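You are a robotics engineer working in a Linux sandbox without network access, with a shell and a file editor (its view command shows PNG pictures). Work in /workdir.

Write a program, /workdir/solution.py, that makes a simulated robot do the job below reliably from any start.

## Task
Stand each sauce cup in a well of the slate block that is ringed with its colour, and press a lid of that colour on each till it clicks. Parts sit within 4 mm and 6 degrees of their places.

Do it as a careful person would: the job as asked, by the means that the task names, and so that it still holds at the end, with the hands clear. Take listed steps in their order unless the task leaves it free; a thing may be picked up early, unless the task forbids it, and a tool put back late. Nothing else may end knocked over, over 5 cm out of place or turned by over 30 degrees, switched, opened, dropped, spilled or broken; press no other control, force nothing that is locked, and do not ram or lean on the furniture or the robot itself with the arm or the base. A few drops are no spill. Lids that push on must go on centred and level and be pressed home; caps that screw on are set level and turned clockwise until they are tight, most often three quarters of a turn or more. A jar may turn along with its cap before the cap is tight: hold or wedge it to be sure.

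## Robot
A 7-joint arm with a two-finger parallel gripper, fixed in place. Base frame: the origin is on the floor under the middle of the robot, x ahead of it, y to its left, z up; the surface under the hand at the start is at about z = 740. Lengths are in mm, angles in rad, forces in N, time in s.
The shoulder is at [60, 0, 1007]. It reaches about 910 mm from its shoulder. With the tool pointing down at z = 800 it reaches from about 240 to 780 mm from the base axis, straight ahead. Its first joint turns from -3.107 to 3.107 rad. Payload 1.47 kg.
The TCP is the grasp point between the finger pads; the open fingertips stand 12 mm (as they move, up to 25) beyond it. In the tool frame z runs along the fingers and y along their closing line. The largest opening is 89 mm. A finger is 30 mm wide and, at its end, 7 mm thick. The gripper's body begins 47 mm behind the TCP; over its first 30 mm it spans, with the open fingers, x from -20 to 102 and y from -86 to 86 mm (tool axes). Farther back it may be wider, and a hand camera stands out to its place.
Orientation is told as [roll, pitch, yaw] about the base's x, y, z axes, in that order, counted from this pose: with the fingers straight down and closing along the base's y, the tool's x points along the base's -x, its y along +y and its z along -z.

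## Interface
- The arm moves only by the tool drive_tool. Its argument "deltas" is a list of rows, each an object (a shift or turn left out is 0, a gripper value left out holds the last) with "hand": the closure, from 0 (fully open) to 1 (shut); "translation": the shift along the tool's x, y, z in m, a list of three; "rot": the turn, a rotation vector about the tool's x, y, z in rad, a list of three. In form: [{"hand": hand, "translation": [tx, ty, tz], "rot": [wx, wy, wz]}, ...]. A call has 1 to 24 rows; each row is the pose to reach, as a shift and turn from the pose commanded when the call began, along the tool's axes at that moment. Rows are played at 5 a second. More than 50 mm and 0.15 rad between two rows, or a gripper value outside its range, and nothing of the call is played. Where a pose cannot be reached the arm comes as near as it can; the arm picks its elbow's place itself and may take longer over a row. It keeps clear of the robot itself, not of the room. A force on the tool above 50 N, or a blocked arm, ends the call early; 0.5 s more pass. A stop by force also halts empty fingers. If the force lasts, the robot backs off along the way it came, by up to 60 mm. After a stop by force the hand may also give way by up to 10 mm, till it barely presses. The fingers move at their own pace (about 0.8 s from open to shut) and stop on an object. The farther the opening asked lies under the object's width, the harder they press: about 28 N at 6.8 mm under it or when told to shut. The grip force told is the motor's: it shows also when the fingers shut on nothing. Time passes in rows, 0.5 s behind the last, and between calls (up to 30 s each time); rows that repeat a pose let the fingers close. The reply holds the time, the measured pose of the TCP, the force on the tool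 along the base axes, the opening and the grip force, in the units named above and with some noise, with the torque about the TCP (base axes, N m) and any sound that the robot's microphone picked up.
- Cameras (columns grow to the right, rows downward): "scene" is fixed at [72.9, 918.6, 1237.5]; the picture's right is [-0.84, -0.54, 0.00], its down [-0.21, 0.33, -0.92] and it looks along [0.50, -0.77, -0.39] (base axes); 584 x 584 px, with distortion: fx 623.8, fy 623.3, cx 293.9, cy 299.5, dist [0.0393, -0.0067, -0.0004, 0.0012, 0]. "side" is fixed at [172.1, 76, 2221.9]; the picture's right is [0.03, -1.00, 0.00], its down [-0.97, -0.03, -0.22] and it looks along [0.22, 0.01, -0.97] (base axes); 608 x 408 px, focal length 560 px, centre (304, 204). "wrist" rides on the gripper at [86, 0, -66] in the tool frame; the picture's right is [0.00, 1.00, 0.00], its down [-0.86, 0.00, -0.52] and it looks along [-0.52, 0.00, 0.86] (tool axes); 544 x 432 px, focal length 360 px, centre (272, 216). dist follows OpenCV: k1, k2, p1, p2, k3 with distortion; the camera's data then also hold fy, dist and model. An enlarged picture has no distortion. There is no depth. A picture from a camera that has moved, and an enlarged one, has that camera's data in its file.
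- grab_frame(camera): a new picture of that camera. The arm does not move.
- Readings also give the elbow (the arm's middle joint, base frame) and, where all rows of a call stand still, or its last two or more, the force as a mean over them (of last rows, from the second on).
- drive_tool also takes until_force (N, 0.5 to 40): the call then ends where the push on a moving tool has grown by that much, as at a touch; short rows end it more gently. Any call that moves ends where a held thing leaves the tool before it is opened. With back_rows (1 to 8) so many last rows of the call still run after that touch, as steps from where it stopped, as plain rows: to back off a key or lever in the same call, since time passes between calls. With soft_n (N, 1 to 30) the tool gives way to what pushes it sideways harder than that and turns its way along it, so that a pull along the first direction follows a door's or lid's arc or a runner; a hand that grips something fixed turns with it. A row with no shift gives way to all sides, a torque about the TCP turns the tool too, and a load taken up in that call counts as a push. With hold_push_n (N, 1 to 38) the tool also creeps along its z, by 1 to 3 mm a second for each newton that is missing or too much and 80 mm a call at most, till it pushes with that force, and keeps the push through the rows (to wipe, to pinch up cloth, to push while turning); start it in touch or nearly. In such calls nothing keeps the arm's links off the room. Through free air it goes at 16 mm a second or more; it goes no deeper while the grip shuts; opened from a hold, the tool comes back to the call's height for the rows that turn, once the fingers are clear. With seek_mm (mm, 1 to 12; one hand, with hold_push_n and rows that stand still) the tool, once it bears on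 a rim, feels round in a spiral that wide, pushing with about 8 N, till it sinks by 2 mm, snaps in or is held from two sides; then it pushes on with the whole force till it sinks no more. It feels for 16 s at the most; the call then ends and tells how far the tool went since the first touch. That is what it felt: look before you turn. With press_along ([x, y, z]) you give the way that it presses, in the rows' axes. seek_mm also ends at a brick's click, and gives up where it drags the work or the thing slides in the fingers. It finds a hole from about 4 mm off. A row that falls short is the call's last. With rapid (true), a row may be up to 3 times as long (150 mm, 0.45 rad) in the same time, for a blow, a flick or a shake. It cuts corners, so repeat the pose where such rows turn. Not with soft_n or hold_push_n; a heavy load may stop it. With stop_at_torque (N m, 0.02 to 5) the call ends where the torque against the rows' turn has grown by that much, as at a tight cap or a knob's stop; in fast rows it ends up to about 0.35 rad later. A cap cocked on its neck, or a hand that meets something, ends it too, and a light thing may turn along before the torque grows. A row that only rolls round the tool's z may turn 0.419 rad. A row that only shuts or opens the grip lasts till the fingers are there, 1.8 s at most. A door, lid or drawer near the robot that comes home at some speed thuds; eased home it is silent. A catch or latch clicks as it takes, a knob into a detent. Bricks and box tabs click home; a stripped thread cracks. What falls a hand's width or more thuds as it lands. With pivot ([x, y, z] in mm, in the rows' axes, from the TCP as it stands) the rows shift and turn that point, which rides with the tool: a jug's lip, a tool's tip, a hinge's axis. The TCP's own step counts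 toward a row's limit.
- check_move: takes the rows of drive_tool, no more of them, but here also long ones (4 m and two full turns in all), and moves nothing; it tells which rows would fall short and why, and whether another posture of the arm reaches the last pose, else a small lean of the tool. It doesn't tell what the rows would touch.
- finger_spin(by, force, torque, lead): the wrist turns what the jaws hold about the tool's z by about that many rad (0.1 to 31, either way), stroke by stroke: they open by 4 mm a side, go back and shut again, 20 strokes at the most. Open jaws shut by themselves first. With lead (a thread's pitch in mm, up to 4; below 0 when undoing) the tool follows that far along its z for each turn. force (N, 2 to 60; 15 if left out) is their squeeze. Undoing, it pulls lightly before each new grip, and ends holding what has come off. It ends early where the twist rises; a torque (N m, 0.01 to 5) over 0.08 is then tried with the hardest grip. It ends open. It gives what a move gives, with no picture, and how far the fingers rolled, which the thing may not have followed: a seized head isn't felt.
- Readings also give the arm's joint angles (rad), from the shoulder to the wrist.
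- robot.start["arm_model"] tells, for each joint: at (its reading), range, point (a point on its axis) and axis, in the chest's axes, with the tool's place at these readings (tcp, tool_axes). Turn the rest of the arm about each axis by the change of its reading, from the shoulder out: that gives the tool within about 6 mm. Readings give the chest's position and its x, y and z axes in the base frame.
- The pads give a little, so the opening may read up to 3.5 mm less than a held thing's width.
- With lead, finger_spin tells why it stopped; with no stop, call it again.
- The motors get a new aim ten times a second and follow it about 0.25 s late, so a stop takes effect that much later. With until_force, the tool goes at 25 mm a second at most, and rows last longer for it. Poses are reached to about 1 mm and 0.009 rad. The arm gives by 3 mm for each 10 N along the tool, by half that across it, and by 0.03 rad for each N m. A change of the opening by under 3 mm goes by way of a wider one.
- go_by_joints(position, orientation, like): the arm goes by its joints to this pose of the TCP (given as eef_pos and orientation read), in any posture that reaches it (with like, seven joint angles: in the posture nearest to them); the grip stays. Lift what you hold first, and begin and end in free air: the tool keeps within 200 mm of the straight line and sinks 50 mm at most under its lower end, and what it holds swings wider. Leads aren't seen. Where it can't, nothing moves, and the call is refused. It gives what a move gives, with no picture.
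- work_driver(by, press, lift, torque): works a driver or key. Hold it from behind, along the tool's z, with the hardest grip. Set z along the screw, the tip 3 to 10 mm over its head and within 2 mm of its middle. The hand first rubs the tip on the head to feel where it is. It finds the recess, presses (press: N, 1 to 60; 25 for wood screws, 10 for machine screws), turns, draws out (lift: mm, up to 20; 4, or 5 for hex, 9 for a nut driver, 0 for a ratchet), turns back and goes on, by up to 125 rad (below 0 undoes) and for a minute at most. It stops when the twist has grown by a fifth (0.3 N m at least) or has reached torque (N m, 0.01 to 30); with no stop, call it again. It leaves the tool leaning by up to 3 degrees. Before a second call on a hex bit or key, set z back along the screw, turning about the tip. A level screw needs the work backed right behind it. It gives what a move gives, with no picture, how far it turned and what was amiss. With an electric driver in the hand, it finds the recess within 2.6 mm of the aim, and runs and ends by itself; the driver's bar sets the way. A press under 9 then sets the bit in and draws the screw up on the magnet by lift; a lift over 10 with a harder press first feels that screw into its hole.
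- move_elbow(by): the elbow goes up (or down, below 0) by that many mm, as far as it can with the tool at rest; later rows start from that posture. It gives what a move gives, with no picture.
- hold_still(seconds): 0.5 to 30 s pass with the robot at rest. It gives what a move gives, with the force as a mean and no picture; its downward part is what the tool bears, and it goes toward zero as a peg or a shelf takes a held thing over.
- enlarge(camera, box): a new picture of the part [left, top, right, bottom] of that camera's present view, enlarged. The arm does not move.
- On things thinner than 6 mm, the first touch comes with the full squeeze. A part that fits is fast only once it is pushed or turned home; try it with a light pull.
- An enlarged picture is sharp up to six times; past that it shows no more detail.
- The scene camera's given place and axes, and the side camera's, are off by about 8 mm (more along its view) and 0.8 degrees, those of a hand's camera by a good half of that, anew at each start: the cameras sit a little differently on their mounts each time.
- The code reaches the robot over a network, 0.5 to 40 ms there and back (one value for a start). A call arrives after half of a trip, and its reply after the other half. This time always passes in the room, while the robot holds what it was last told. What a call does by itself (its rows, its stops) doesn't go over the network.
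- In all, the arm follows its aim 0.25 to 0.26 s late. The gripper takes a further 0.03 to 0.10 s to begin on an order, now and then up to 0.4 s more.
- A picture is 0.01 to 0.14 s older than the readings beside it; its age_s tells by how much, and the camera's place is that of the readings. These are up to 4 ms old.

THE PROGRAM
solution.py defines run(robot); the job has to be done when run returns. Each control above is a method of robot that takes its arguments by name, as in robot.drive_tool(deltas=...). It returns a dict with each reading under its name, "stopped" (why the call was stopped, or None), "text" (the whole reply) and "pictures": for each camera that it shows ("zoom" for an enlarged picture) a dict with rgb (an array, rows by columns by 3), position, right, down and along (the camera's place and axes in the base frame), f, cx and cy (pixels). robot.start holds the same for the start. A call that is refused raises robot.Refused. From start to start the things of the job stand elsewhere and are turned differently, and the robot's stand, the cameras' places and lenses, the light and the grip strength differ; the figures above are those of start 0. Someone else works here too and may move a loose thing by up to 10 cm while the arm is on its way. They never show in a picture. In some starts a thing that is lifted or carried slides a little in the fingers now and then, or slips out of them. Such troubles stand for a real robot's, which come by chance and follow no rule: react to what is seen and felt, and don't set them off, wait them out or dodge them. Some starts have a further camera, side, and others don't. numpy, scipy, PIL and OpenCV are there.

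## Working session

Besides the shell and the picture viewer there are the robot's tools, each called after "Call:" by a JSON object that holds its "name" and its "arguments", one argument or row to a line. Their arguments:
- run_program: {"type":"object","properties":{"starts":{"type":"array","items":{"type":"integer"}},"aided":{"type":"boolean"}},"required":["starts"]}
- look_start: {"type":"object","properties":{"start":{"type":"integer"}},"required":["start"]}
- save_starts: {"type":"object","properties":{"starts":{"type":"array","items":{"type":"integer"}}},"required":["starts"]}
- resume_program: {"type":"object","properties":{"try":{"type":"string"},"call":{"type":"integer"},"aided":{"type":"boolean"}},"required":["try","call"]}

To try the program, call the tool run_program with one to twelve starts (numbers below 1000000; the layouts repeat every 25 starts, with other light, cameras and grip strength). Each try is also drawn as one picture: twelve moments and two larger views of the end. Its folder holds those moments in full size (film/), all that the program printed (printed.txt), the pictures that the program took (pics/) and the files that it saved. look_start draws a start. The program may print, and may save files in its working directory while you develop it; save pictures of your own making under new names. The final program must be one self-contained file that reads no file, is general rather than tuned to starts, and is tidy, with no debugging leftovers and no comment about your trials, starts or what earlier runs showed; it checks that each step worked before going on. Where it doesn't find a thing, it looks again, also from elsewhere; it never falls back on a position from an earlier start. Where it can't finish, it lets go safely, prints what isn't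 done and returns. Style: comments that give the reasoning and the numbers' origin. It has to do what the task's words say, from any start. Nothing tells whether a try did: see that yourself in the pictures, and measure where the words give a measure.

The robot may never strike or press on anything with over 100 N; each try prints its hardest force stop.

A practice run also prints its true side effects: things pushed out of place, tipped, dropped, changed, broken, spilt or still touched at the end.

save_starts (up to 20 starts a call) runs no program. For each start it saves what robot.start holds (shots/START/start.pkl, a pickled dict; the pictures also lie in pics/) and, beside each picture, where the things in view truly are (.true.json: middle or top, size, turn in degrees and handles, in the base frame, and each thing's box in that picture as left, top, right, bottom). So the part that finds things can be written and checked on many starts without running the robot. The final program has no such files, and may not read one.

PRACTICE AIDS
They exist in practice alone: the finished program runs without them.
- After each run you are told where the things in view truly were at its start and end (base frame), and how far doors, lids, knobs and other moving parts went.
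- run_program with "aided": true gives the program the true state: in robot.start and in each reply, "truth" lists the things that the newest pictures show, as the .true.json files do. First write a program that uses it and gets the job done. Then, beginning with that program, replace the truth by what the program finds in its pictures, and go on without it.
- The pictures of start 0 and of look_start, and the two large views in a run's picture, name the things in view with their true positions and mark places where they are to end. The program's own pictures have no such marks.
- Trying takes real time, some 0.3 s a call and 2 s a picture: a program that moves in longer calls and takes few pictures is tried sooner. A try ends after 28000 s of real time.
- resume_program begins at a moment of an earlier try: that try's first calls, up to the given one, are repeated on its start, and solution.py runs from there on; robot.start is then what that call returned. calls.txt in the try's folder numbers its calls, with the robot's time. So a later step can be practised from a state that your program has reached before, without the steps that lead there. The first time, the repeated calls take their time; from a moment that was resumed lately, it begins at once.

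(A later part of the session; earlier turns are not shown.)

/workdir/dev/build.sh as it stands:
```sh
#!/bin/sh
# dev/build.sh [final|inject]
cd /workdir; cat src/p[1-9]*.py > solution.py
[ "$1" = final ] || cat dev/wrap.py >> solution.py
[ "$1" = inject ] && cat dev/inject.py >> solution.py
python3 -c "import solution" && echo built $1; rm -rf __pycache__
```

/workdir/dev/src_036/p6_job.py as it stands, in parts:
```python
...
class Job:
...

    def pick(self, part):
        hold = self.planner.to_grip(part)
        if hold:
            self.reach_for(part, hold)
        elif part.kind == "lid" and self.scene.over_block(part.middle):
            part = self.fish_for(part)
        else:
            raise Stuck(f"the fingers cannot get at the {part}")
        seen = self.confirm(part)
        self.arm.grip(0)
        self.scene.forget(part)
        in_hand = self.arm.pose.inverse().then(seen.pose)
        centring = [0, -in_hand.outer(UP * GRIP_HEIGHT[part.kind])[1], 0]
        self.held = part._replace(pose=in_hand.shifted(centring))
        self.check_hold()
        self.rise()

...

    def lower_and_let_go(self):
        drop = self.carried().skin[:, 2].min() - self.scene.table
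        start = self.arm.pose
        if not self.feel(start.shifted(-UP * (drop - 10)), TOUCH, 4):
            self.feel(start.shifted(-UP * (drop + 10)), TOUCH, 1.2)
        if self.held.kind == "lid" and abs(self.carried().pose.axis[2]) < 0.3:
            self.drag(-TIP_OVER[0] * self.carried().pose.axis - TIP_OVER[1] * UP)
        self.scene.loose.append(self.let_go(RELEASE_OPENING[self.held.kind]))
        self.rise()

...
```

Call:
{"name": "run_program", "arguments": {
  "starts": [251,266,273],
  "aided": true
}}

```text
start 251: the program ran to its end; ended at 590 s after 516 calls; force stops 0; side effects: none; picture: runs/037_start251/film.png
truly, at the start (base frame, mm): slate sauce block middle [592.0, -25.0, 754.0], turned -88.0 degrees; tartar sauce cup middle [712.0, 345.0, 758.0], turned -76.0 degrees; hot sauce cup middle [495.0, 318.0, 766.0], turned -35.0 degrees; tartar sauce cup middle [418.0, 75.0, 758.0], turned -112.0 degrees; mustard sauce cup middle [498.0, 234.0, 766.0], turned 55.0 degrees; tartar sauce cup middle [614.0, 355.0, 761.0], turned -35.0 degrees; hot sauce cup middle [675.0, 244.0, 766.0], turned -29.0 degrees; cream cup lid middle [698.0, -320.0, 753.0], turned 130.0 degrees; red cup lid middle [643.0, -415.0, 752.0], turned -157.0 degrees; cream cup lid middle [697.0, -227.0, 753.0], turned 120.0 degrees; yellow cup lid middle [569.0, -305.0, 753.0], turned 107.0 degrees; cream cup lid middle [420.0, -155.0, 745.0], turned 58.0 degrees; red cup lid middle [490.0, -425.0, 749.0], turned -27.0 degrees; brown cup board middle [610.0, 220.0, 744.0], turned -90.0 degrees
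truly, at the end (base frame, mm): slate sauce block middle [592.0, -25.0, 754.0], turned -88.0 degrees; tartar sauce cup middle [552.0, -24.0, 770.0], turned -76.0 degrees; hot sauce cup middle [632.0, -25.0, 770.0], turned -36.0 degrees; tartar sauce cup middle [635.0, -104.0, 770.0], turned -112.0 degrees; mustard sauce cup middle [550.0, 56.0, 770.0], turned 61.0 degrees; tartar sauce cup middle [631.0, 58.0, 770.0], turned -19.0 degrees; hot sauce cup middle [555.0, -107.0, 770.0], turned -29.0 degrees; cream cup lid middle [552.0, -24.0, 787.0], turned 130.0 degrees; red cup lid middle [555.0, -107.0, 787.0], turned -157.0 degrees; cream cup lid middle [631.0, 58.0, 787.0], turned 119.0 degrees; yellow cup lid middle [550.0, 56.0, 787.0], turned 103.0 degrees; cream cup lid middle [635.0, -104.0, 787.0], turned 58.0 degrees; red cup lid middle [632.0, -25.0, 787.0], turned -26.0 degrees; sauce cup leaflet middle [857.0, -30.0, 873.0], turned -90.0 degrees; brown cup board middle [610.0, 220.0, 744.0], turned -90.0 degrees; blue lid board middle [614.0, -311.0, 744.0], turned -88.0 degrees
Setback: the red cup is not in the fingers.
Setback: the cream cup is not in the fingers.
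Setback: the red lid is not in the fingers.
All cups stand in their wells, and all lids have clicked on.
calls 516 pics 97 t 589.8 cpu 53 elbow 1084.8

start 266: the program ran to its end; ended at 669 s after 589 calls; force stops 0; side effects: none; picture: runs/037_start266/film.png
truly, at the start (base frame, mm): slate sauce block middle [605.0, 55.0, 754.0], turned -90.0 degrees; tartar sauce cup middle [701.0, 396.0, 766.0], turned 107.0 degrees; hot sauce cup middle [382.0, 370.0, 758.0], turned -51.0 degrees; tartar sauce cup middle [604.0, 287.0, 766.0], turned -8.0 degrees; mustard sauce cup middle [680.0, 227.0, 766.0], turned 92.0 degrees; tartar sauce cup middle [604.0, 455.0, 761.0], turned -39.0 degrees; hot sauce cup middle [411.0, 218.0, 758.0], turned -54.0 degrees; cream cup lid middle [820.0, -213.0, 745.0], turned 98.0 degrees; red cup lid middle [420.0, -256.0, 745.0], turned 92.0 degrees; cream cup lid middle [652.0, -326.0, 750.0], turned -1.0 degrees; yellow cup lid middle [451.0, -39.0, 745.0], turned 122.0 degrees; cream cup lid middle [692.0, -164.0, 753.0], turned -90.0 degrees; red cup lid middle [452.0, -355.0, 745.0], turned 105.0 degrees; brown cup board middle [610.0, 320.0, 744.0], turned -90.0 degrees
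truly, at the end (base frame, mm): slate sauce block middle [605.0, 55.0, 754.0], turned -90.0 degrees; tartar sauce cup middle [565.0, 55.0, 770.0], turned 106.0 degrees; hot sauce cup middle [564.0, -28.0, 770.0], turned -52.0 degrees; tartar sauce cup middle [646.0, -26.0, 770.0], turned -8.0 degrees; mustard sauce cup middle [565.0, 137.0, 770.0], turned 94.0 degrees; tartar sauce cup middle [647.0, 139.0, 770.0], turned -168.0 degrees; hot sauce cup middle [646.0, 54.0, 770.0], turned -40.0 degrees; cream cup lid middle [647.0, 139.0, 787.0], turned 98.0 degrees; red cup lid middle [646.0, 54.0, 787.0], turned 92.0 degrees; cream cup lid middle [565.0, 55.0, 787.0], turned 0.0 degrees; yellow cup lid middle [565.0, 138.0, 788.0], turned 122.0 degrees; cream cup lid middle [646.0, -26.0, 787.0], turned -91.0 degrees; red cup lid middle [564.0, -28.0, 787.0], turned 105.0 degrees; sauce cup leaflet middle [859.0, 145.0, 873.0], turned -90.0 degrees; brown cup board middle [610.0, 320.0, 744.0], turned -90.0 degrees; blue lid board middle [610.0, -210.0, 744.0], turned -90.0 degrees
Setback: the yellow cup is not in the fingers.
Setback: the red cup is not in the fingers.
Setback: the cream lid is not in the fingers.
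All cups stand in their wells, and all lids have clicked on.
calls 589 pics 108 t 669.3 cpu 60 elbow 1063.8

start 273: the program ran to its end; ended at 525 s after 487 calls; force stops 0; side effects: none; picture: runs/037_start273/film.png
truly, at the start (base frame, mm): slate sauce block middle [607.0, 13.0, 754.0], turned -95.0 degrees; tartar sauce cup middle [674.0, 295.0, 766.0], turned 173.0 degrees; hot sauce cup middle [449.0, 72.0, 758.0], turned -87.0 degrees; tartar sauce cup middle [613.0, 410.0, 758.0], turned 88.0 degrees; mustard sauce cup middle [684.0, 422.0, 758.0], turned -76.0 degrees; tartar sauce cup middle [839.0, 313.0, 758.0], turned -21.0 degrees; hot sauce cup middle [685.0, 202.0, 766.0], turned 63.0 degrees; cream cup lid middle [685.0, -344.0, 753.0], turned -90.0 degrees; red cup lid middle [607.0, -377.0, 750.0], turned -2.0 degrees; cream cup lid middle [401.0, -188.0, 745.0], turned -44.0 degrees; yellow cup lid middle [592.0, -185.0, 753.0], turned 44.0 degrees; cream cup lid middle [711.0, -212.0, 753.0], turned 50.0 degrees; red cup lid middle [566.0, -295.0, 753.0], turned 118.0 degrees; brown cup board middle [610.0, 270.0, 744.0], turned -90.0 degrees
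truly, at the end (base frame, mm): slate sauce block middle [607.0, 13.0, 754.0], turned -95.0 degrees; tartar sauce cup middle [641.0, -72.0, 770.0], turned 173.0 degrees; hot sauce cup middle [649.0, 10.0, 770.0], turned -89.0 degrees; tartar sauce cup middle [656.0, 90.0, 770.0], turned 75.0 degrees; mustard sauce cup middle [575.0, 98.0, 770.0], turned -76.0 degrees; tartar sauce cup middle [566.0, 19.0, 770.0], turned -21.0 degrees; hot sauce cup middle [560.0, -63.0, 770.0], turned 64.0 degrees; cream cup lid middle [566.0, 19.0, 787.0], turned -90.0 degrees; red cup lid middle [560.0, -63.0, 787.0], turned -2.0 degrees; cream cup lid middle [656.0, 90.0, 787.0], turned -43.0 degrees; yellow cup lid middle [575.0, 98.0, 787.0], turned 43.0 degrees; cream cup lid middle [641.0, -72.0, 787.0], turned 82.0 degrees; red cup lid middle [649.0, 10.0, 787.0], turned 118.0 degrees; sauce cup leaflet middle [867.0, 9.0, 873.0], turned -91.0 degrees; brown cup board middle [610.0, 270.0, 744.0], turned -90.0 degrees; blue lid board middle [610.0, -260.0, 744.0], turned -90.0 degrees
Setback: the cream cup is not in the fingers.
Setback: the cream lid is not in the fingers.
All cups stand in their wells, and all lids have clicked on.
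calls 487 pics 92 t 524.5 cpu 34 elbow 1044.3
```

```bash
cd /workdir/dev; (timeout 570 python3 t_replay.py '023*' > /tmp/r1.txt 2>&1 &  timeout 570 python3 t_replay.py '024*' > /tmp/r2.txt 2>&1; wait); cut -c1-150 /tmp/r1.txt /tmp/r2.txt | head -70
```

```text
023_start203 first 12 max err [1.  1.5] 19s
023_start204 first 12 max err [1.2 1.5] 18s
023_start205 first 12 max err [1.  1.7] 22s
023_start207 first 12 max err [1.9 1.7] 26s
023_start209 first 12 max err [1.3 2.3] 27s
023_start210 first 12 max err [1.  3.6] 29s
023_start213 first 12 max err [1.3 1.4] 27s
023_start214 first 12 max err [1.3 1.3] 15s
023_start216 first 12 max err [1.3 1.4] 20s
023_start217 first 12 max err [1.8 2.6] 16s
023_start220 first 12 max err [2.  2.2] 11s
023_start221 first 12 max err [1.8 1.8] 14s
   lost 84 red cup [518.6  38.  758.6] []
024_start200 first 12 max err [1.7 1.7] 27s
024_start201 first 12 max err [1.4 1. ] 34s
024_start202 first 12 max err [1.4 3.7] 15s
024_start218 first 12 max err [1.5 1.3] 11s
024_start219 first 12 max err [1.5 1.6] 8s
024_start222 first 12 max err [1.7 1.2] 9s
024_start223 first 12 max err [1.5 2.8] 17s
024_start224 first 12 max err [1.5 1.8] 15s
```

```bash
cd /workdir; for s in 251 266 273; do echo == $s; grep -v -E "truth|  fit|  block" runs/037_start$s/log.txt | grep -A22 "INJECT weak" | awk '{print} /press_lid/{exit}' | cut -c1-150 | tail -14; done; grep -E "^\[(7[5-9]|8[0-9]|9[0-9])\]" runs/024_start200/log.txt | grep -E "hot|red cup" | cut -c1-160 | head
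```

```text
== 251
[367] feel [[550.   56.5 824.6] lean1 tw-0.65 sl230, 2, 5] -> False at [549.9  56.7 823.9] [] op 55.8 F -0.6 0.0s
[368] feel [[550.   56.5 815.6] lean1 tw-0.65 sl231, 2, 3] -> False at [550.7  56.1 816.7] [] op 55.8 F -0.4 0.0s
[369] feel [[550.   56.5 801.6] lean1 tw-0.65 sl233, 2, 1.20] -> True at [550.2  55.5 812.2] [] op 55.8 F 0.2 0.0s
[370] seek [2.50, 4] -> None at [550.7  56.1 808. ] [] None F 5.1 0.0s
[371] feel [[550.7  56.1 805.7] lean1 tw-0.64 sl233, 2, 1] -> True at [550.4  55.4 808.7] [] op 55.8 F 1.7 0.0s
[372] let_go [66.00] -> yellow lid [550.2  55.2 789.2] T0.2 at [551.   56.9 808.5] F -0.2 0.0s
[375] measure_seated [[V73], lid, 5] -> True  0.0s
[379] feel [[549.8  56.3 838.2] lean0 tw-0.09 sl224, 2, 5] -> False at [550.   55.6 838.1] [] op 0.1 F 0.6 0.0s
[380] feel [[549.8  56.3 826.2] lean0 tw-0.09 sl226, 2, 4] -> False at [549.7  56.7 827. ] [] op 0.1 F -0.2 0.0s
[381] feel [[549.8  56.3 806.2] lean0 tw-0.09 sl229, 2, 1] -> True at [550.5  56.7 817.1] [] op 0.1 F -0.3 0.0s
[381] touch [[549.8  56.3 791.8] lean180 tw-0.13 sl26, [0.  0.8 1.6 2.4 3.1 3.9 4.7 5.5]] -> None  0.0s
[382]    heard snap
[382] feel [[550.5  56.7 801.2] lean0 tw-0.09 sl228, 28.00, 1] -> True at [550.7  56.3 816. ] ['snap'] op 0.1 F 2.7 0.0s
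[384] press_lid [5] -> None  0.2s
== 266
[448] aim [5] -> Hold([563.1 137.1 806.2] lean2 tw-0.37 sl209 op66.0 way1)  0.1s
[449] feel [[563.1 137.1 824.2] lean2 tw-0.37 sl207, 2, 5] -> False at [562.7 135.9 822.7] [] op 56.3 F -0.5 0.0s
[450] feel [[563.1 137.1 815.2] lean2 tw-0.37 sl208, 2, 3] -> False at [563.9 136.4 815.4] [] op 56.3 F 0.4 0.0s
[451] feel [[563.1 137.1 801.2] lean2 tw-0.37 sl209, 2, 1.20] -> True at [563.7 136.9 807.7] [] op 56.3 F 0.9 0.0s
[452] feel [[563.7 136.9 805.4] lean1 tw-0.37 sl207, 2, 1] -> True at [563.9 136.9 807.7] [] op 56.3 F 0.3 0.0s
[453] let_go [66.00] -> yellow lid [563.7 137.4 788.2] T0.4 at [563.8 136.9 807.7] F 0.2 0.0s
[456] measure_seated [[V84], lid, 5] -> True  0.0s
[460] feel [[563.  137.6 837.8] lean0 tw-0.27 sl197, 2, 5] -> False at [563.8 138.3 837.3] [] op 0.0 F -0.6 0.0s
[461] feel [[563.  137.6 825.8] lean0 tw-0.27 sl199, 2, 4] -> False at [563.6 137.4 825.3] [] op 0.0 F 0.3 0.0s
[462]    heard snap
[462] feel [[563.  137.6 805.8] lean0 tw-0.27 sl201, 2, 1] -> True at [563.6 137.3 817.2] ['snap'] op 0.0 F 1.3 0.0s
[462] touch [[563.  137.6 791.4] lean180 tw-2.09 sl7, [0.  0.8 1.6 2.4 3.1 3.9 4.7 5.5]] -> None  0.0s
[463] feel [[563.6 137.3 801.3] lean0 tw-0.26 sl200, 28.00, 1] -> False at [564.8 137.9 816.4] ['snap'] op 0.0 F 26.0 0.0s
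[465] press_lid [5] -> None  0.2s
== 273
[294] aim [5] -> Hold([572.9  99.5 805.3] lean1 tw-0.51 sl202 op66.0 way1)  0.1s
[295] feel [[572.9  99.5 823.3] lean1 tw-0.51 sl200, 2, 5] -> False at [572.9 100.3 823.1] [] op 56.4 F -0.5 0.0s
[296] feel [[572.9  99.5 814.3] lean1 tw-0.51 sl201, 2, 3] -> False at [572.4  98.7 813.8] [] op 56.4 F -0.1 0.0s
[297] feel [[572.9  99.5 800.3] lean1 tw-0.51 sl203, 2, 1.20] -> True at [572.9  98.6 806.7] [] op 56.4 F 0.2 0.0s
[298] feel [[572.9  98.6 804.4] lean1 tw-0.51 sl202, 2, 1] -> True at [572.9  98.6 806.7] [] op 56.4 F -0.3 0.0s
[299] let_go [66.00] -> yellow lid [573.3  98.6 787.9] T0.2 at [572.6  99.1 806.5] F 0.0 0.0s
[302] measure_seated [[V60], lid, 5] -> True  0.0s
[306] feel [[573.4  99.5 837.6] lean0 tw-0.29 sl195, 2, 5] -> False at [572.8  99.8 838.1] [] op 0.2 F 1.2 0.0s
[307] feel [[573.4  99.5 825.6] lean0 tw-0.29 sl197, 2, 4] -> False at [573.  100.  825.1] [] op 0.2 F -0.3 0.0s
[308] feel [[573.4  99.5 805.6] lean0 tw-0.29 sl200, 2, 1] -> True at [574.   99.4 817.1] [] op 0.2 F 0.0 0.0s
[308] touch [[573.4  99.5 791.2] lean180 tw-0.68 sl6, [0.  0.8 1.6 2.4 3.1 3.9 4.7 5.5]] -> None  0.0s
[309]    heard snap
[309] feel [[574.   99.4 801.2] lean0 tw-0.28 sl199, 28.00, 1] -> False at [576.2  99.8 815.5] ['snap'] op 0.2 F 24.7 0.0s
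[311] press_lid [5] -> None  0.2s
[75]       truth hot sauce cup (519.0, 35.0, 770.0) 0
[75] !! feel the red cup is not in the fingers
[84]    weak red cup [515.   35.3 765.7] T21.2 True 0.56
[84] take_stock [[V17, V18]] -> None cream cup [419.6 375.9 758.8] T0.3; yellow cup [619.5 484.7 762.1] T12.3; cream cup [714.6 344.1 767.1] T1.5; cream lid [ 6
[84] inspect [red cup [518.6  38.  758.6] T0.0] -> red cup [515.   35.3 765.7] T21.2  0.6s
[85] to_grip [red cup [515.   35.3 765.7] T21.2] -> Hold([524.4  35.2 795. ] lean13 tw-0.11 sl199 op65.0 way1)  0.3s
[89]    fit [V19] 1 red cup [515.2  35.5 765.6] T21.2 d [ 0.2  0.2 -0.1] 0.46
[93]    fit [V20] 1 red cup [515.3  36.  765.7] T21.9 d [ 0.4  0.6 -0.1] 0.53
[94]       truth hot sauce cup (519.0, 36.0, 770.0) 0
[95]       truth hot sauce cup (519.0, 37.0, 837.0) 0
```

```bash
cd /workdir; cat src/p2_vision.py
```

```text
# --------------------------------------------------------------------------- pictures

COLOURS = ("red", "yellow", "cream")

# Red less green, blue less green and brightness. Hue counts most, so shadows mislead less.
EDGE_MIX = np.float32([[1.6, -1.6, 0], [0, -1.2, 1.2], [0.35, 0.35, 0]]).T

# The plan is a picture of the table from above that covers all that the arm can reach.
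PLAN_ORIGIN, PLAN_STEP, PLAN_SIZE = np.array([150.0, -850.0]), 2.0, (450, 850)


def ramp(values, zero, one):
    return np.clip((values - zero) / (one - zero), 0, 1)


def tones(rgb):
    """Log of red/green, of blue/green and of green. Shade changes only the last of them."""
    logs = np.log(cv2.GaussianBlur(rgb, (0, 0), 0.8) + 6)
    return np.dstack([logs[..., 0] - logs[..., 1], logs[..., 2] - logs[..., 1], logs[..., 1]])


def wood_tone(views):
    """The commonest warm tone is the table's; it serves as the grey card."""
    seen = np.vstack([tones(v.rgb)[::4, ::4].reshape(-1, 3) for v in views])
    seen = seen[(seen[:, 2] > np.log(45)) & (seen[:, 0] - seen[:, 1] > 0.12)]
    counts, reds, blues = np.histogram2d(*seen[:, :2].T, bins=100, range=[[-1, 1]] * 2)
    i, j = np.unravel_index(cv2.GaussianBlur(counts, (0, 0), 2).argmax(), counts.shape)
    near = np.linalg.norm(seen[:, :2] - [reds[i], blues[j]], axis=1) < 0.08
    return np.median(seen[near], axis=0)


class View:
    """A picture of the hand camera, with its geometry and the materials that it shows."""

    def __init__(self, picture, tool, opening, mount_error, wood):
        axes = np.c_[picture["right"], picture["down"], picture["along"]]
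        self.told = Pose(np.array(picture["position"]), Rotation.from_matrix(axes).as_matrix())
        self.pose = self.told.then(mount_error)
        self.tool = tool
        self.focal = picture["f"]
        self.centre = np.array([picture["cx"], picture["cy"]]) - 0.5     # as array indices
        self.rgb = picture["rgb"].astype(np.float32)
        self.wood = wood
        self.open = np.ones(self.rgb.shape[:2], np.float32)
        for low, high in finger_boxes(opening)[:6]:
            self.hide(tool.outer(list(product(*zip(low, high)))), 5)

    def project(self, points):
        local = self.pose.inner(points)
        return local[..., :2] / np.maximum(local[..., 2:], 5.0) * self.focal + self.centre

    def on_level(self, point, z):
        """Where the line of sight through the point meets the height z."""
        ray = point - self.pose.pos
        return self.pose.pos + ray * (z - self.pose.pos[2]) / ray[2]

    def hide(self, points, margin):
        """Leaves out what a convex thing covers, and a margin of pixels round it."""
        hull = cv2.convexHull(np.round(self.project(points)).astype(np.int32))
        cv2.fillConvexPoly(self.open, hull, 0)
        cv2.polylines(self.open, [hull], True, 0, 2 * margin)

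    def without(self, parts):
        """The same view, less what the parts cover."""
        view = copy(self)
        view.open = self.open.copy()
        for part in parts:
            if self.pose.inner(part.skin)[:, 2].min() > 20:
                view.hide(part.skin, 3)
        return view

    @staticmethod
    def sample(image, pixels):
        grid = pixels.reshape(len(pixels), -1, 2).astype(np.float32)
        values = cv2.remap(image, grid, None, cv2.INTER_LINEAR)
        return values.reshape(pixels.shape[:-1] + image.shape[2:])

    def sees(self, points):
        """The share of the points that are in sight."""
        return float(np.mean(self.sample(self.open, self.project(np.atleast_2d(points))) > 0.5))

    def share(self, material, points):
        """The share of the material at those of the points that are in sight."""
        pixels = self.project(points)
        weight = self.sample(self.open, pixels)
        return float(self.sample(self.materials[material], pixels) @ weight / (weight.sum() + 1e-6))

    @cached_property
    def materials(self):
        """For each material, how much each pixel looks like it (0 to 1).

        The bounds lie between the materials' tones, taken relative to the wood's.
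        """
        red, blue, light = (tones(self.rgb) - self.wood).astype(np.float32).transpose(2, 0, 1)
        pale = ramp(blue - red, 0.10, 0.22) * ramp(red, 0.0, -0.05) * ramp(blue, 0.62, 0.48)
        warm = ramp(red, -0.08, -0.02) * ramp(red, 0.34, 0.24)
        return {"red": ramp(red, 0.20, 0.34),
                "yellow": ramp(blue, -0.16, -0.34) * ramp(red, 0.34, 0.20),
                "cream": pale * ramp(light, -0.55, -0.25),
                "blue": ramp(blue, 0.48, 0.62),
                "brown": warm * ramp(blue + red, 0.10, 0.20),
                "dark": ramp(light + red, -0.3, -0.8)}

    @cached_property
    def slopes(self):
        """The products xx, xy and yy of the picture's slopes; any clear edge gives 1."""
        mixed = cv2.GaussianBlur(np.log(self.rgb + 25), (0, 0), 1.2) @ EDGE_MIX
        dy, dx = np.gradient(mixed, axis=(0, 1))
        products = np.dstack([(a * b).sum(axis=2) for a, b in ((dx, dx), (dx, dy), (dy, dy))])
        return products / (products[..., :1] + products[..., 2:] + 0.025 ** 2)

    def plan(self, image, z):
        """The image as it lies on the plan at the height z."""
        corners = np.float32([[0, 0], [1, 0], [0, 1]]) * PLAN_STEP + PLAN_ORIGIN
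        origin, along, across = self.pose.inner(np.c_[corners, np.full(3, z)])
        lens = np.c_[self.focal * np.eye(3, 2), [*self.centre, 1]]
        return cv2.warpPerspective(image, lens @ np.c_[along - origin, across - origin, origin],
                                   PLAN_SIZE, flags=cv2.INTER_LINEAR | cv2.WARP_INVERSE_MAP)


def showing(views, points):
    """The three views that show the points best. Under 35 degrees, things hide each other."""
    steep = [v for v in views if unit(v.pose.pos - np.mean(points, axis=0))[2] > 0.57]
    return sorted((v for v in steep if v.sees(points) > 0.6), key=lambda v: -v.sees(points))[:3]


def mosaic(views, material, z):
    seen = sum(v.plan(v.open, z) for v in views)
    return sum(v.plan(v.materials[material] * v.open, z) for v in views) / np.maximum(seen, 0.5)


def best_match(plan, pattern, reach, yaws):
    """Finds the place and yaw at which a pattern fits the plan best.

    pattern(x, y) lists pairs of an area and its weight; the score is the weighted sum of the
    plan's means over the areas: 1 at best, and a third of that where much is hidden.
    Gives (score, x, y, yaw).
    """
    ticks = np.arange(-round(reach / PLAN_STEP), round(reach / PLAN_STEP) + 1) * PLAN_STEP
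    x, y = np.meshgrid(ticks, ticks)
    matches = []
    for yaw in yaws:
        cos, sin = np.cos(yaw), np.sin(yaw)
        kernel = sum(area * weight / area.sum()
                     for area, weight in pattern(cos * x + sin * y, cos * y - sin * x))
        scores = cv2.filter2D(plan, -1, kernel.astype(np.float32), borderType=cv2.BORDER_CONSTANT)
        _, score, _, cell = cv2.minMaxLoc(scores)
        matches.append((score, *(PLAN_ORIGIN + np.array(cell) * PLAN_STEP), yaw))
    return max(matches)


# --------------------------------------------------------------------------- fitting outlines

# An outline is a function (pose, view) -> points and tangents, in the thing's own axes, of
# the edges that the view should show.

# A fit's score is the share of its outline that shows.
GOOD = 0.6              # true fits in sharp pictures score 0.6 to 0.9
SURE = 0.5              # false ones seldom score more
LIKELY = 0.38           # enough where a thing is expected, but blurred, shaded or partly hidden

Edges = namedtuple("Edges", "points normals offsets strengths")
Fit = namedtuple("Fit", "pose score")


def find_edges(view, outline, pose, spread, darker_outside=False):
    """Looks for the picture's edge across each point of an outline, within about spread mm.

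    Gives the points that are in sight, their normals in space, how far along them the edges
    lie, and how distinct these are (0 to 1).
    """
    local, tangents = outline(pose, view)
    points, tangents = pose.outer(local), tangents @ pose.rot.T
    normals = unit(np.cross(points - view.pose.pos, tangents))
    pixels = view.project(points)
    across = view.project(points + normals) - pixels
    along = view.project(points + tangents) - pixels
    # Half a pixel to a step, yet no more steps than a wide search needs.
    step = max(0.5 / np.median(np.linalg.norm(across, axis=1)), spread / 8)
    count = int(np.ceil(2 * spread / step)) + 3
    offsets = np.arange(-count, count + 1) * step
    lines = pixels[:, None] + across[:, None] * offsets[:, None]
    seen = view.sample(view.open, lines) > 0.99
    # Three lines side by side even out grain and the herbs in the sauce.
    rgb = sum(view.sample(view.rgb, lines + along[:, None] * side) for side in (-0.9, 0, 0.9)) / 3
    # Slopes count relative to the line's level; the offset keeps dark grain from looking large.
    level = rgb.mean(axis=1, keepdims=True) + 25
    slopes = gaussian_filter1d(rgb, 1.3, axis=1, order=1) / level @ EDGE_MIX
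    contrast = np.linalg.norm(slopes, axis=2) * minimum_filter1d(seen, 7, axis=1)
    if darker_outside:
        contrast *= slopes[..., 2] < 0
    before, here, after = contrast[:, :-2], contrast[:, 1:-1], contrast[:, 2:]
    # A contrast of 0.014, about a tenth in brightness, counts as half an edge.
    strength = here ** 2 / (here ** 2 + 0.014 ** 2) * (here >= before) * (here >= after)
    merit = strength * here ** 0.25 * np.exp(-0.5 * (offsets[1:-1] / spread) ** 2)
    best = np.arange(len(points)), merit.argmax(axis=1)
    between = (after - before)[best] / (2 * (2 * here - before - after)[best] + 1e-9)
    found = offsets[1:-1][best[1]] + np.clip(between, -0.5, 0.5) * step
    keep = seen[:, count - 3:count + 4].all(axis=1)
    return Edges(points[keep], normals[keep], found[keep], strength[best][keep])


def stack(edge_sets):
    return tuple(np.concatenate(column) for column in zip(*edge_sets))


def join(edge_sets):
    return Edges(*stack(edge_sets))


def leverage(edges, frame):
    """How each edge point moves along its normal as the thing shifts and turns in a frame."""
    return np.c_[edges.normals @ frame.rot,
                 np.cross(edges.points - frame.pos, edges.normals) @ frame.rot]


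def robust_step(matrix, edges, spread, doubt, so_far):
    """The change that brings an outline onto its edges, heedless of stray ones.

    doubt tells how far each unknown may be from its first guess, and so_far how far it
    has come.
    """
    prior = np.diag(1 / np.maximum(doubt, 1e-5) ** 2)
    noise = max(0.5, spread / 2)
    change = np.zeros(len(doubt))
    for scale in (1.5, 0.7, 0.4):
        misfit = (edges.offsets - matrix @ change) / (scale * spread)
        weighted = matrix.T * (edges.strengths / (1 + misfit ** 2) ** 2 / noise ** 2)
        change = np.linalg.solve(weighted @ matrix + prior,
                                 weighted @ edges.offsets - prior @ so_far)
    return change


def support(edges, tolerance):
    """The share of an outline that has a distinct edge on it. A few points prove little."""
    return float(np.sum(edges.strengths * np.exp(-0.5 * (edges.offsets / tolerance) ** 2))
                 / max(len(edges.offsets), 50))


def fit(views, outline, pose, doubt, spreads, frame=None, **options):
    """Moves a thing from the given pose till its outline lies on the edges of all views.

    doubt holds three shifts and three turns, along the axes of frame and about its origin
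    (by default the base axes and the thing's origin); a zero keeps that one as it is.
    """
    frame = frame or Pose(pose.pos, np.eye(3))
    in_frame = frame.inverse().then(pose)
    so_far = np.zeros(6)
    for spread in spreads:
        edges = join(find_edges(v, outline, pose, spread, **options) for v in views)
        change = robust_step(leverage(edges, frame), edges, spread, doubt, so_far)
        so_far += change
        frame = frame.then(Pose(change[:3], turn(change[3:])))
        pose = frame.then(in_frame)
    edges = join(find_edges(v, outline, pose, spreads[-1], **options) for v in views)
    return Fit(pose, support(edges, 0.6 * spreads[-1]))


def circle_edge(radius, height, count):
    points = circle(radius, height, count)
    return points, np.cross(UP, points) / radius


def line_edges(corners, count):
    corners, shares = np.array(corners, float), (np.arange(count)[:, None] + 0.5) / count
    return stack((a + (b - a) * shares, np.tile(unit(b - a), (count, 1)))
                 for a, b in zip(corners, corners[1:]))


def rectangle_edges(size_x, size_y, height, count):
    return line_edges([(i * size_x / 2, j * size_y / 2, height)
                       for i, j in ((1, 1), (1, -1), (-1, -1), (-1, 1), (1, 1))], count)


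# --------------------------------------------------------------------------- block, boards, leaflet

ON_TABLE = np.array([20, 20, 0, 0, 0, 0.2])     # the doubt of a thing that can only slide
WELLS = np.array([(i * WELL_PITCH, j * WELL_PITCH, 0) for i in (-1, 0, 1) for j in (-0.5, 0.5)])
RING_BAND = circle(RING_RADII[1] - 2.5, RING_HEIGHT, 24)


def ring_outline(_pose, _view):
    """The rings' outer edges, which neither cups nor lids cover from above."""
    points, tangents = circle_edge(RING_RADII[1], RING_HEIGHT, 40)
    return np.vstack([points + well for well in WELLS]), np.tile(tangents, (len(WELLS), 1))


def block_outline(pose, view):
    """The rings, and those edges of the slate that stand out against the table behind it.

    They run clockwise, so that their dark side is the same as the rings'.
    """
    points, tangents = rectangle_edges(*BLOCK_SIZE, 40)
    far = np.sum((pose.inner(view.pose.pos) - points) * np.cross(UP, tangents), axis=1) < 0
    return stack([ring_outline(pose, view), (points[far], tangents[far])])


def fit_block(views, pose, spreads=(4, 2, 1, 0.7)):
    return fit(views, block_outline, pose, ON_TABLE, spreads, darker_outside=True)


def find_block(views, table):
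    """The block is the dark rectangle with six light rings. Gives its rough pose, or None."""
    def pattern(x, y):
        radius = np.min([np.hypot(x - wx, y - wy) for wx, wy, _ in WELLS], axis=0)
        edge = np.maximum(np.abs(x) - BLOCK_SIZE[0] / 2, np.abs(y) - BLOCK_SIZE[1] / 2)
        return [((edge < 0) & (radius > RING_RADII[1] + 2), 1.0),
                ((radius > RING_RADII[0]) & (radius < RING_RADII[1]), -0.7),
                ((edge > 4) & (edge < 16), -0.3)]

    score, x, y, yaw = best_match(mosaic(views, "dark", table + RING_HEIGHT), pattern, 176,
                                  np.radians(np.arange(0, 180, 3)))
    return level_pose(x, y, table, yaw) if score > 0.3 else None


def calibrate(views, block):
    """Finds how the camera sits on its mount, and with that the block's true pose.

    The rings are level and must come out in one place, however the hand is turned and
    tilted. Gives the mount's error and the block's fit.
    """
    error = Pose(np.zeros(3), np.eye(3))
    # For the mount, twice its described error; the block may shift and turn, but not tilt.
    doubt = np.array([10, 10, 15, 0.02, 0.02, 0.02, 30, 30, 30, 0, 0, 0.2])
    so_far = np.zeros(12)
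    for spread in (7, 7, 5, 3, 2, 1, 1, 0.7, 0.7):
        for view in views:
            view.pose = view.told.then(error)
        sets = [find_edges(v, ring_outline, block, spread, darker_outside=True) for v in views]
        matrix = np.vstack([np.c_[-leverage(e, v.pose), leverage(e, block)]
                            for e, v in zip(sets, views)])
        change = robust_step(matrix, join(sets), spread, doubt, so_far)
        so_far += change
        error = error.then(Pose(change[:3], turn(change[3:6])))
        block = block.then(Pose(change[6:9], turn(change[9:])))
    for view in views:
        view.pose = view.told.then(error)
    return error, fit_block(views, block, (0.7,))


def ring_colours(views, block):
    rings = [block.outer(RING_BAND + well) for well in WELLS]
    return [max(COLOURS, key=lambda c: sum(v.share(c, ring) for v in views)) for ring in rings]


def ring_match(views, block, colours):
    """The share of the rings in sight that has the expected colour."""
    rings = [block.outer(RING_BAND + well) for well in WELLS]
    shares, weights = zip(*((v.share(colour, ring), v.sees(ring) + 1e-6)
                            for v in views for colour, ring in zip(colours, rings)))
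    return np.average(shares, weights=weights)


def find_tabletop(views, table, known):
    """The outline round the known one and all the wood in sight; beyond lie floor and wall."""
    seen = sum(v.plan(v.open, table) for v in views) > 0.5
    wood = seen & (sum(mosaic(views, m, table) for m in views[0].materials) < 0.3)
    cells = np.argwhere(cv2.morphologyEx(np.uint8(wood), cv2.MORPH_OPEN, np.ones((15, 15))).T)
    return cv2.convexHull(np.float32(np.vstack([known, PLAN_ORIGIN + cells * PLAN_STEP])))[:, 0]


def find_boards(views, table):
    """The poses of the two boards; a finger must not come down on their edges."""
    half_x, half_y, height = BOARD_SIZE[0] / 2, BOARD_SIZE[1] / 2, BOARD_SIZE[2]

    def pattern(x, y):
        edge = np.maximum(np.abs(x) - half_x, np.abs(y) - half_y)
        return [(edge < 0, 0.5), ((edge > -16) & (edge < 0), 0.5), ((edge > 0) & (edge < 16), -1.0)]

    def outline(_pose, _view):
        return rectangle_edges(2 * half_x, 2 * half_y, height - 1, 20)

    boards = []
    for material in ("blue", "brown"):
        score, x, y, yaw = best_match(mosaic(views, material, table + height), pattern, 184,
                                      np.radians(np.arange(0, 180, 4)))
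        if score > 0.3:
            rough = level_pose(x, y, table, yaw)
            boards.append(fit(views, outline, rough, ON_TABLE, (5, 3, 2)).pose)
    return boards


def find_leaflet(views, table):
    """The pose of the middle of the sheet's lower edge, x pointing to its back; or None."""
    half, rise = LEAFLET_SIZE[1] / 2, LEAFLET_SIZE[2]

    def pattern(x, y):
        # The ends tell the sheet's lower edge from the foot of the wall, which runs on.
        within, beside = np.abs(y) < half, np.abs(np.abs(y) - half - 30) < 25
        return [(within & (x > 0) & (x < 16), 1.0), (within & (x < 0) & (x > -12), -0.8),
                (beside & (x > 0) & (x < 16), -0.6)]

    def outline(_pose, _view):
        return line_edges([(LEAFLET_SLOPE / 2, half, rise / 2), (0, half, 1), (0, -half, 1),
                           (LEAFLET_SLOPE / 2, -half, rise / 2)], 30)

    score, x, y, yaw = best_match(mosaic(views, "cream", table), pattern, 270,
                                  np.radians(np.arange(-60, 61, 2)))
    if score < 0.35:
        return None
    return fit(views, outline, level_pose(x, y, table, yaw), ON_TABLE, (8, 5, 3, 2)).pose
```

```bash
cd /workdir; dev/build.sh final; awk 'length>100' solution.py | wc -l; python3 -m pyflakes solution.py 2>&1 | head; python3 - <<'E'
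import ast,re
s=open('/workdir/solution.py').read(); t=ast.parse(s)
names=set()
for n in ast.walk(t):
    if isinstance(n,(ast.FunctionDef,ast.ClassDef)): names.add(n.name)
    if isinstance(n,(ast.Import,ast.ImportFrom)):
        for a in n.names: names.add(a.asname or a.name)
for n in t.body:
    if isinstance(n,ast.Assign):
        for x in ast.walk(n.targets[0]):
            if isinstance(x,ast.Name): names.add(x.id)
print([n for n in names if len(re.findall(r'\b'+n+r'\b',s))<2])
E
grep -n -i -E "start [0-9]|trial|earlier run|layout|debug|open\(|pickle|truth" solution.py
```

```text
built final
0
python3.13: No module named pyflakes
['__str__']
```

```bash
cd /workdir; python3 - <<'E'
p='src/p6_job.py'; s=open(p).read()
old='''    def lower_and_let_go(self):
        drop'''
new='''    def lower_and_let_go(self):
        """A lid on its edge might roll away, so it is first tipped toward its underside."""
        drop'''
assert s.count(old)==1; s=s.replace(old,new)
old='''    def pick(self, part):
        hold'''
new='''    def pick(self, part):
        """Grips and lifts a part. As the fingers shut, they centre it between them."""
        hold'''
assert s.count(old)==1; s=s.replace(old,new)
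open(p,'w').write(s)
E
dev/build.sh final; tail -8 solution.py; md5sum solution.py; cp -r src dev/src_038
```

```text
built final


def run(robot):
    job = Job(robot)
    job.work()
    undone = job.undone()
    print("Not in place: " + ", ".join(undone) + "." if undone
          else "All cups stand in their wells, and all lids have clicked on.")
c2a808bfbf9adc32979b08fb340c6fe9  solution.py
```

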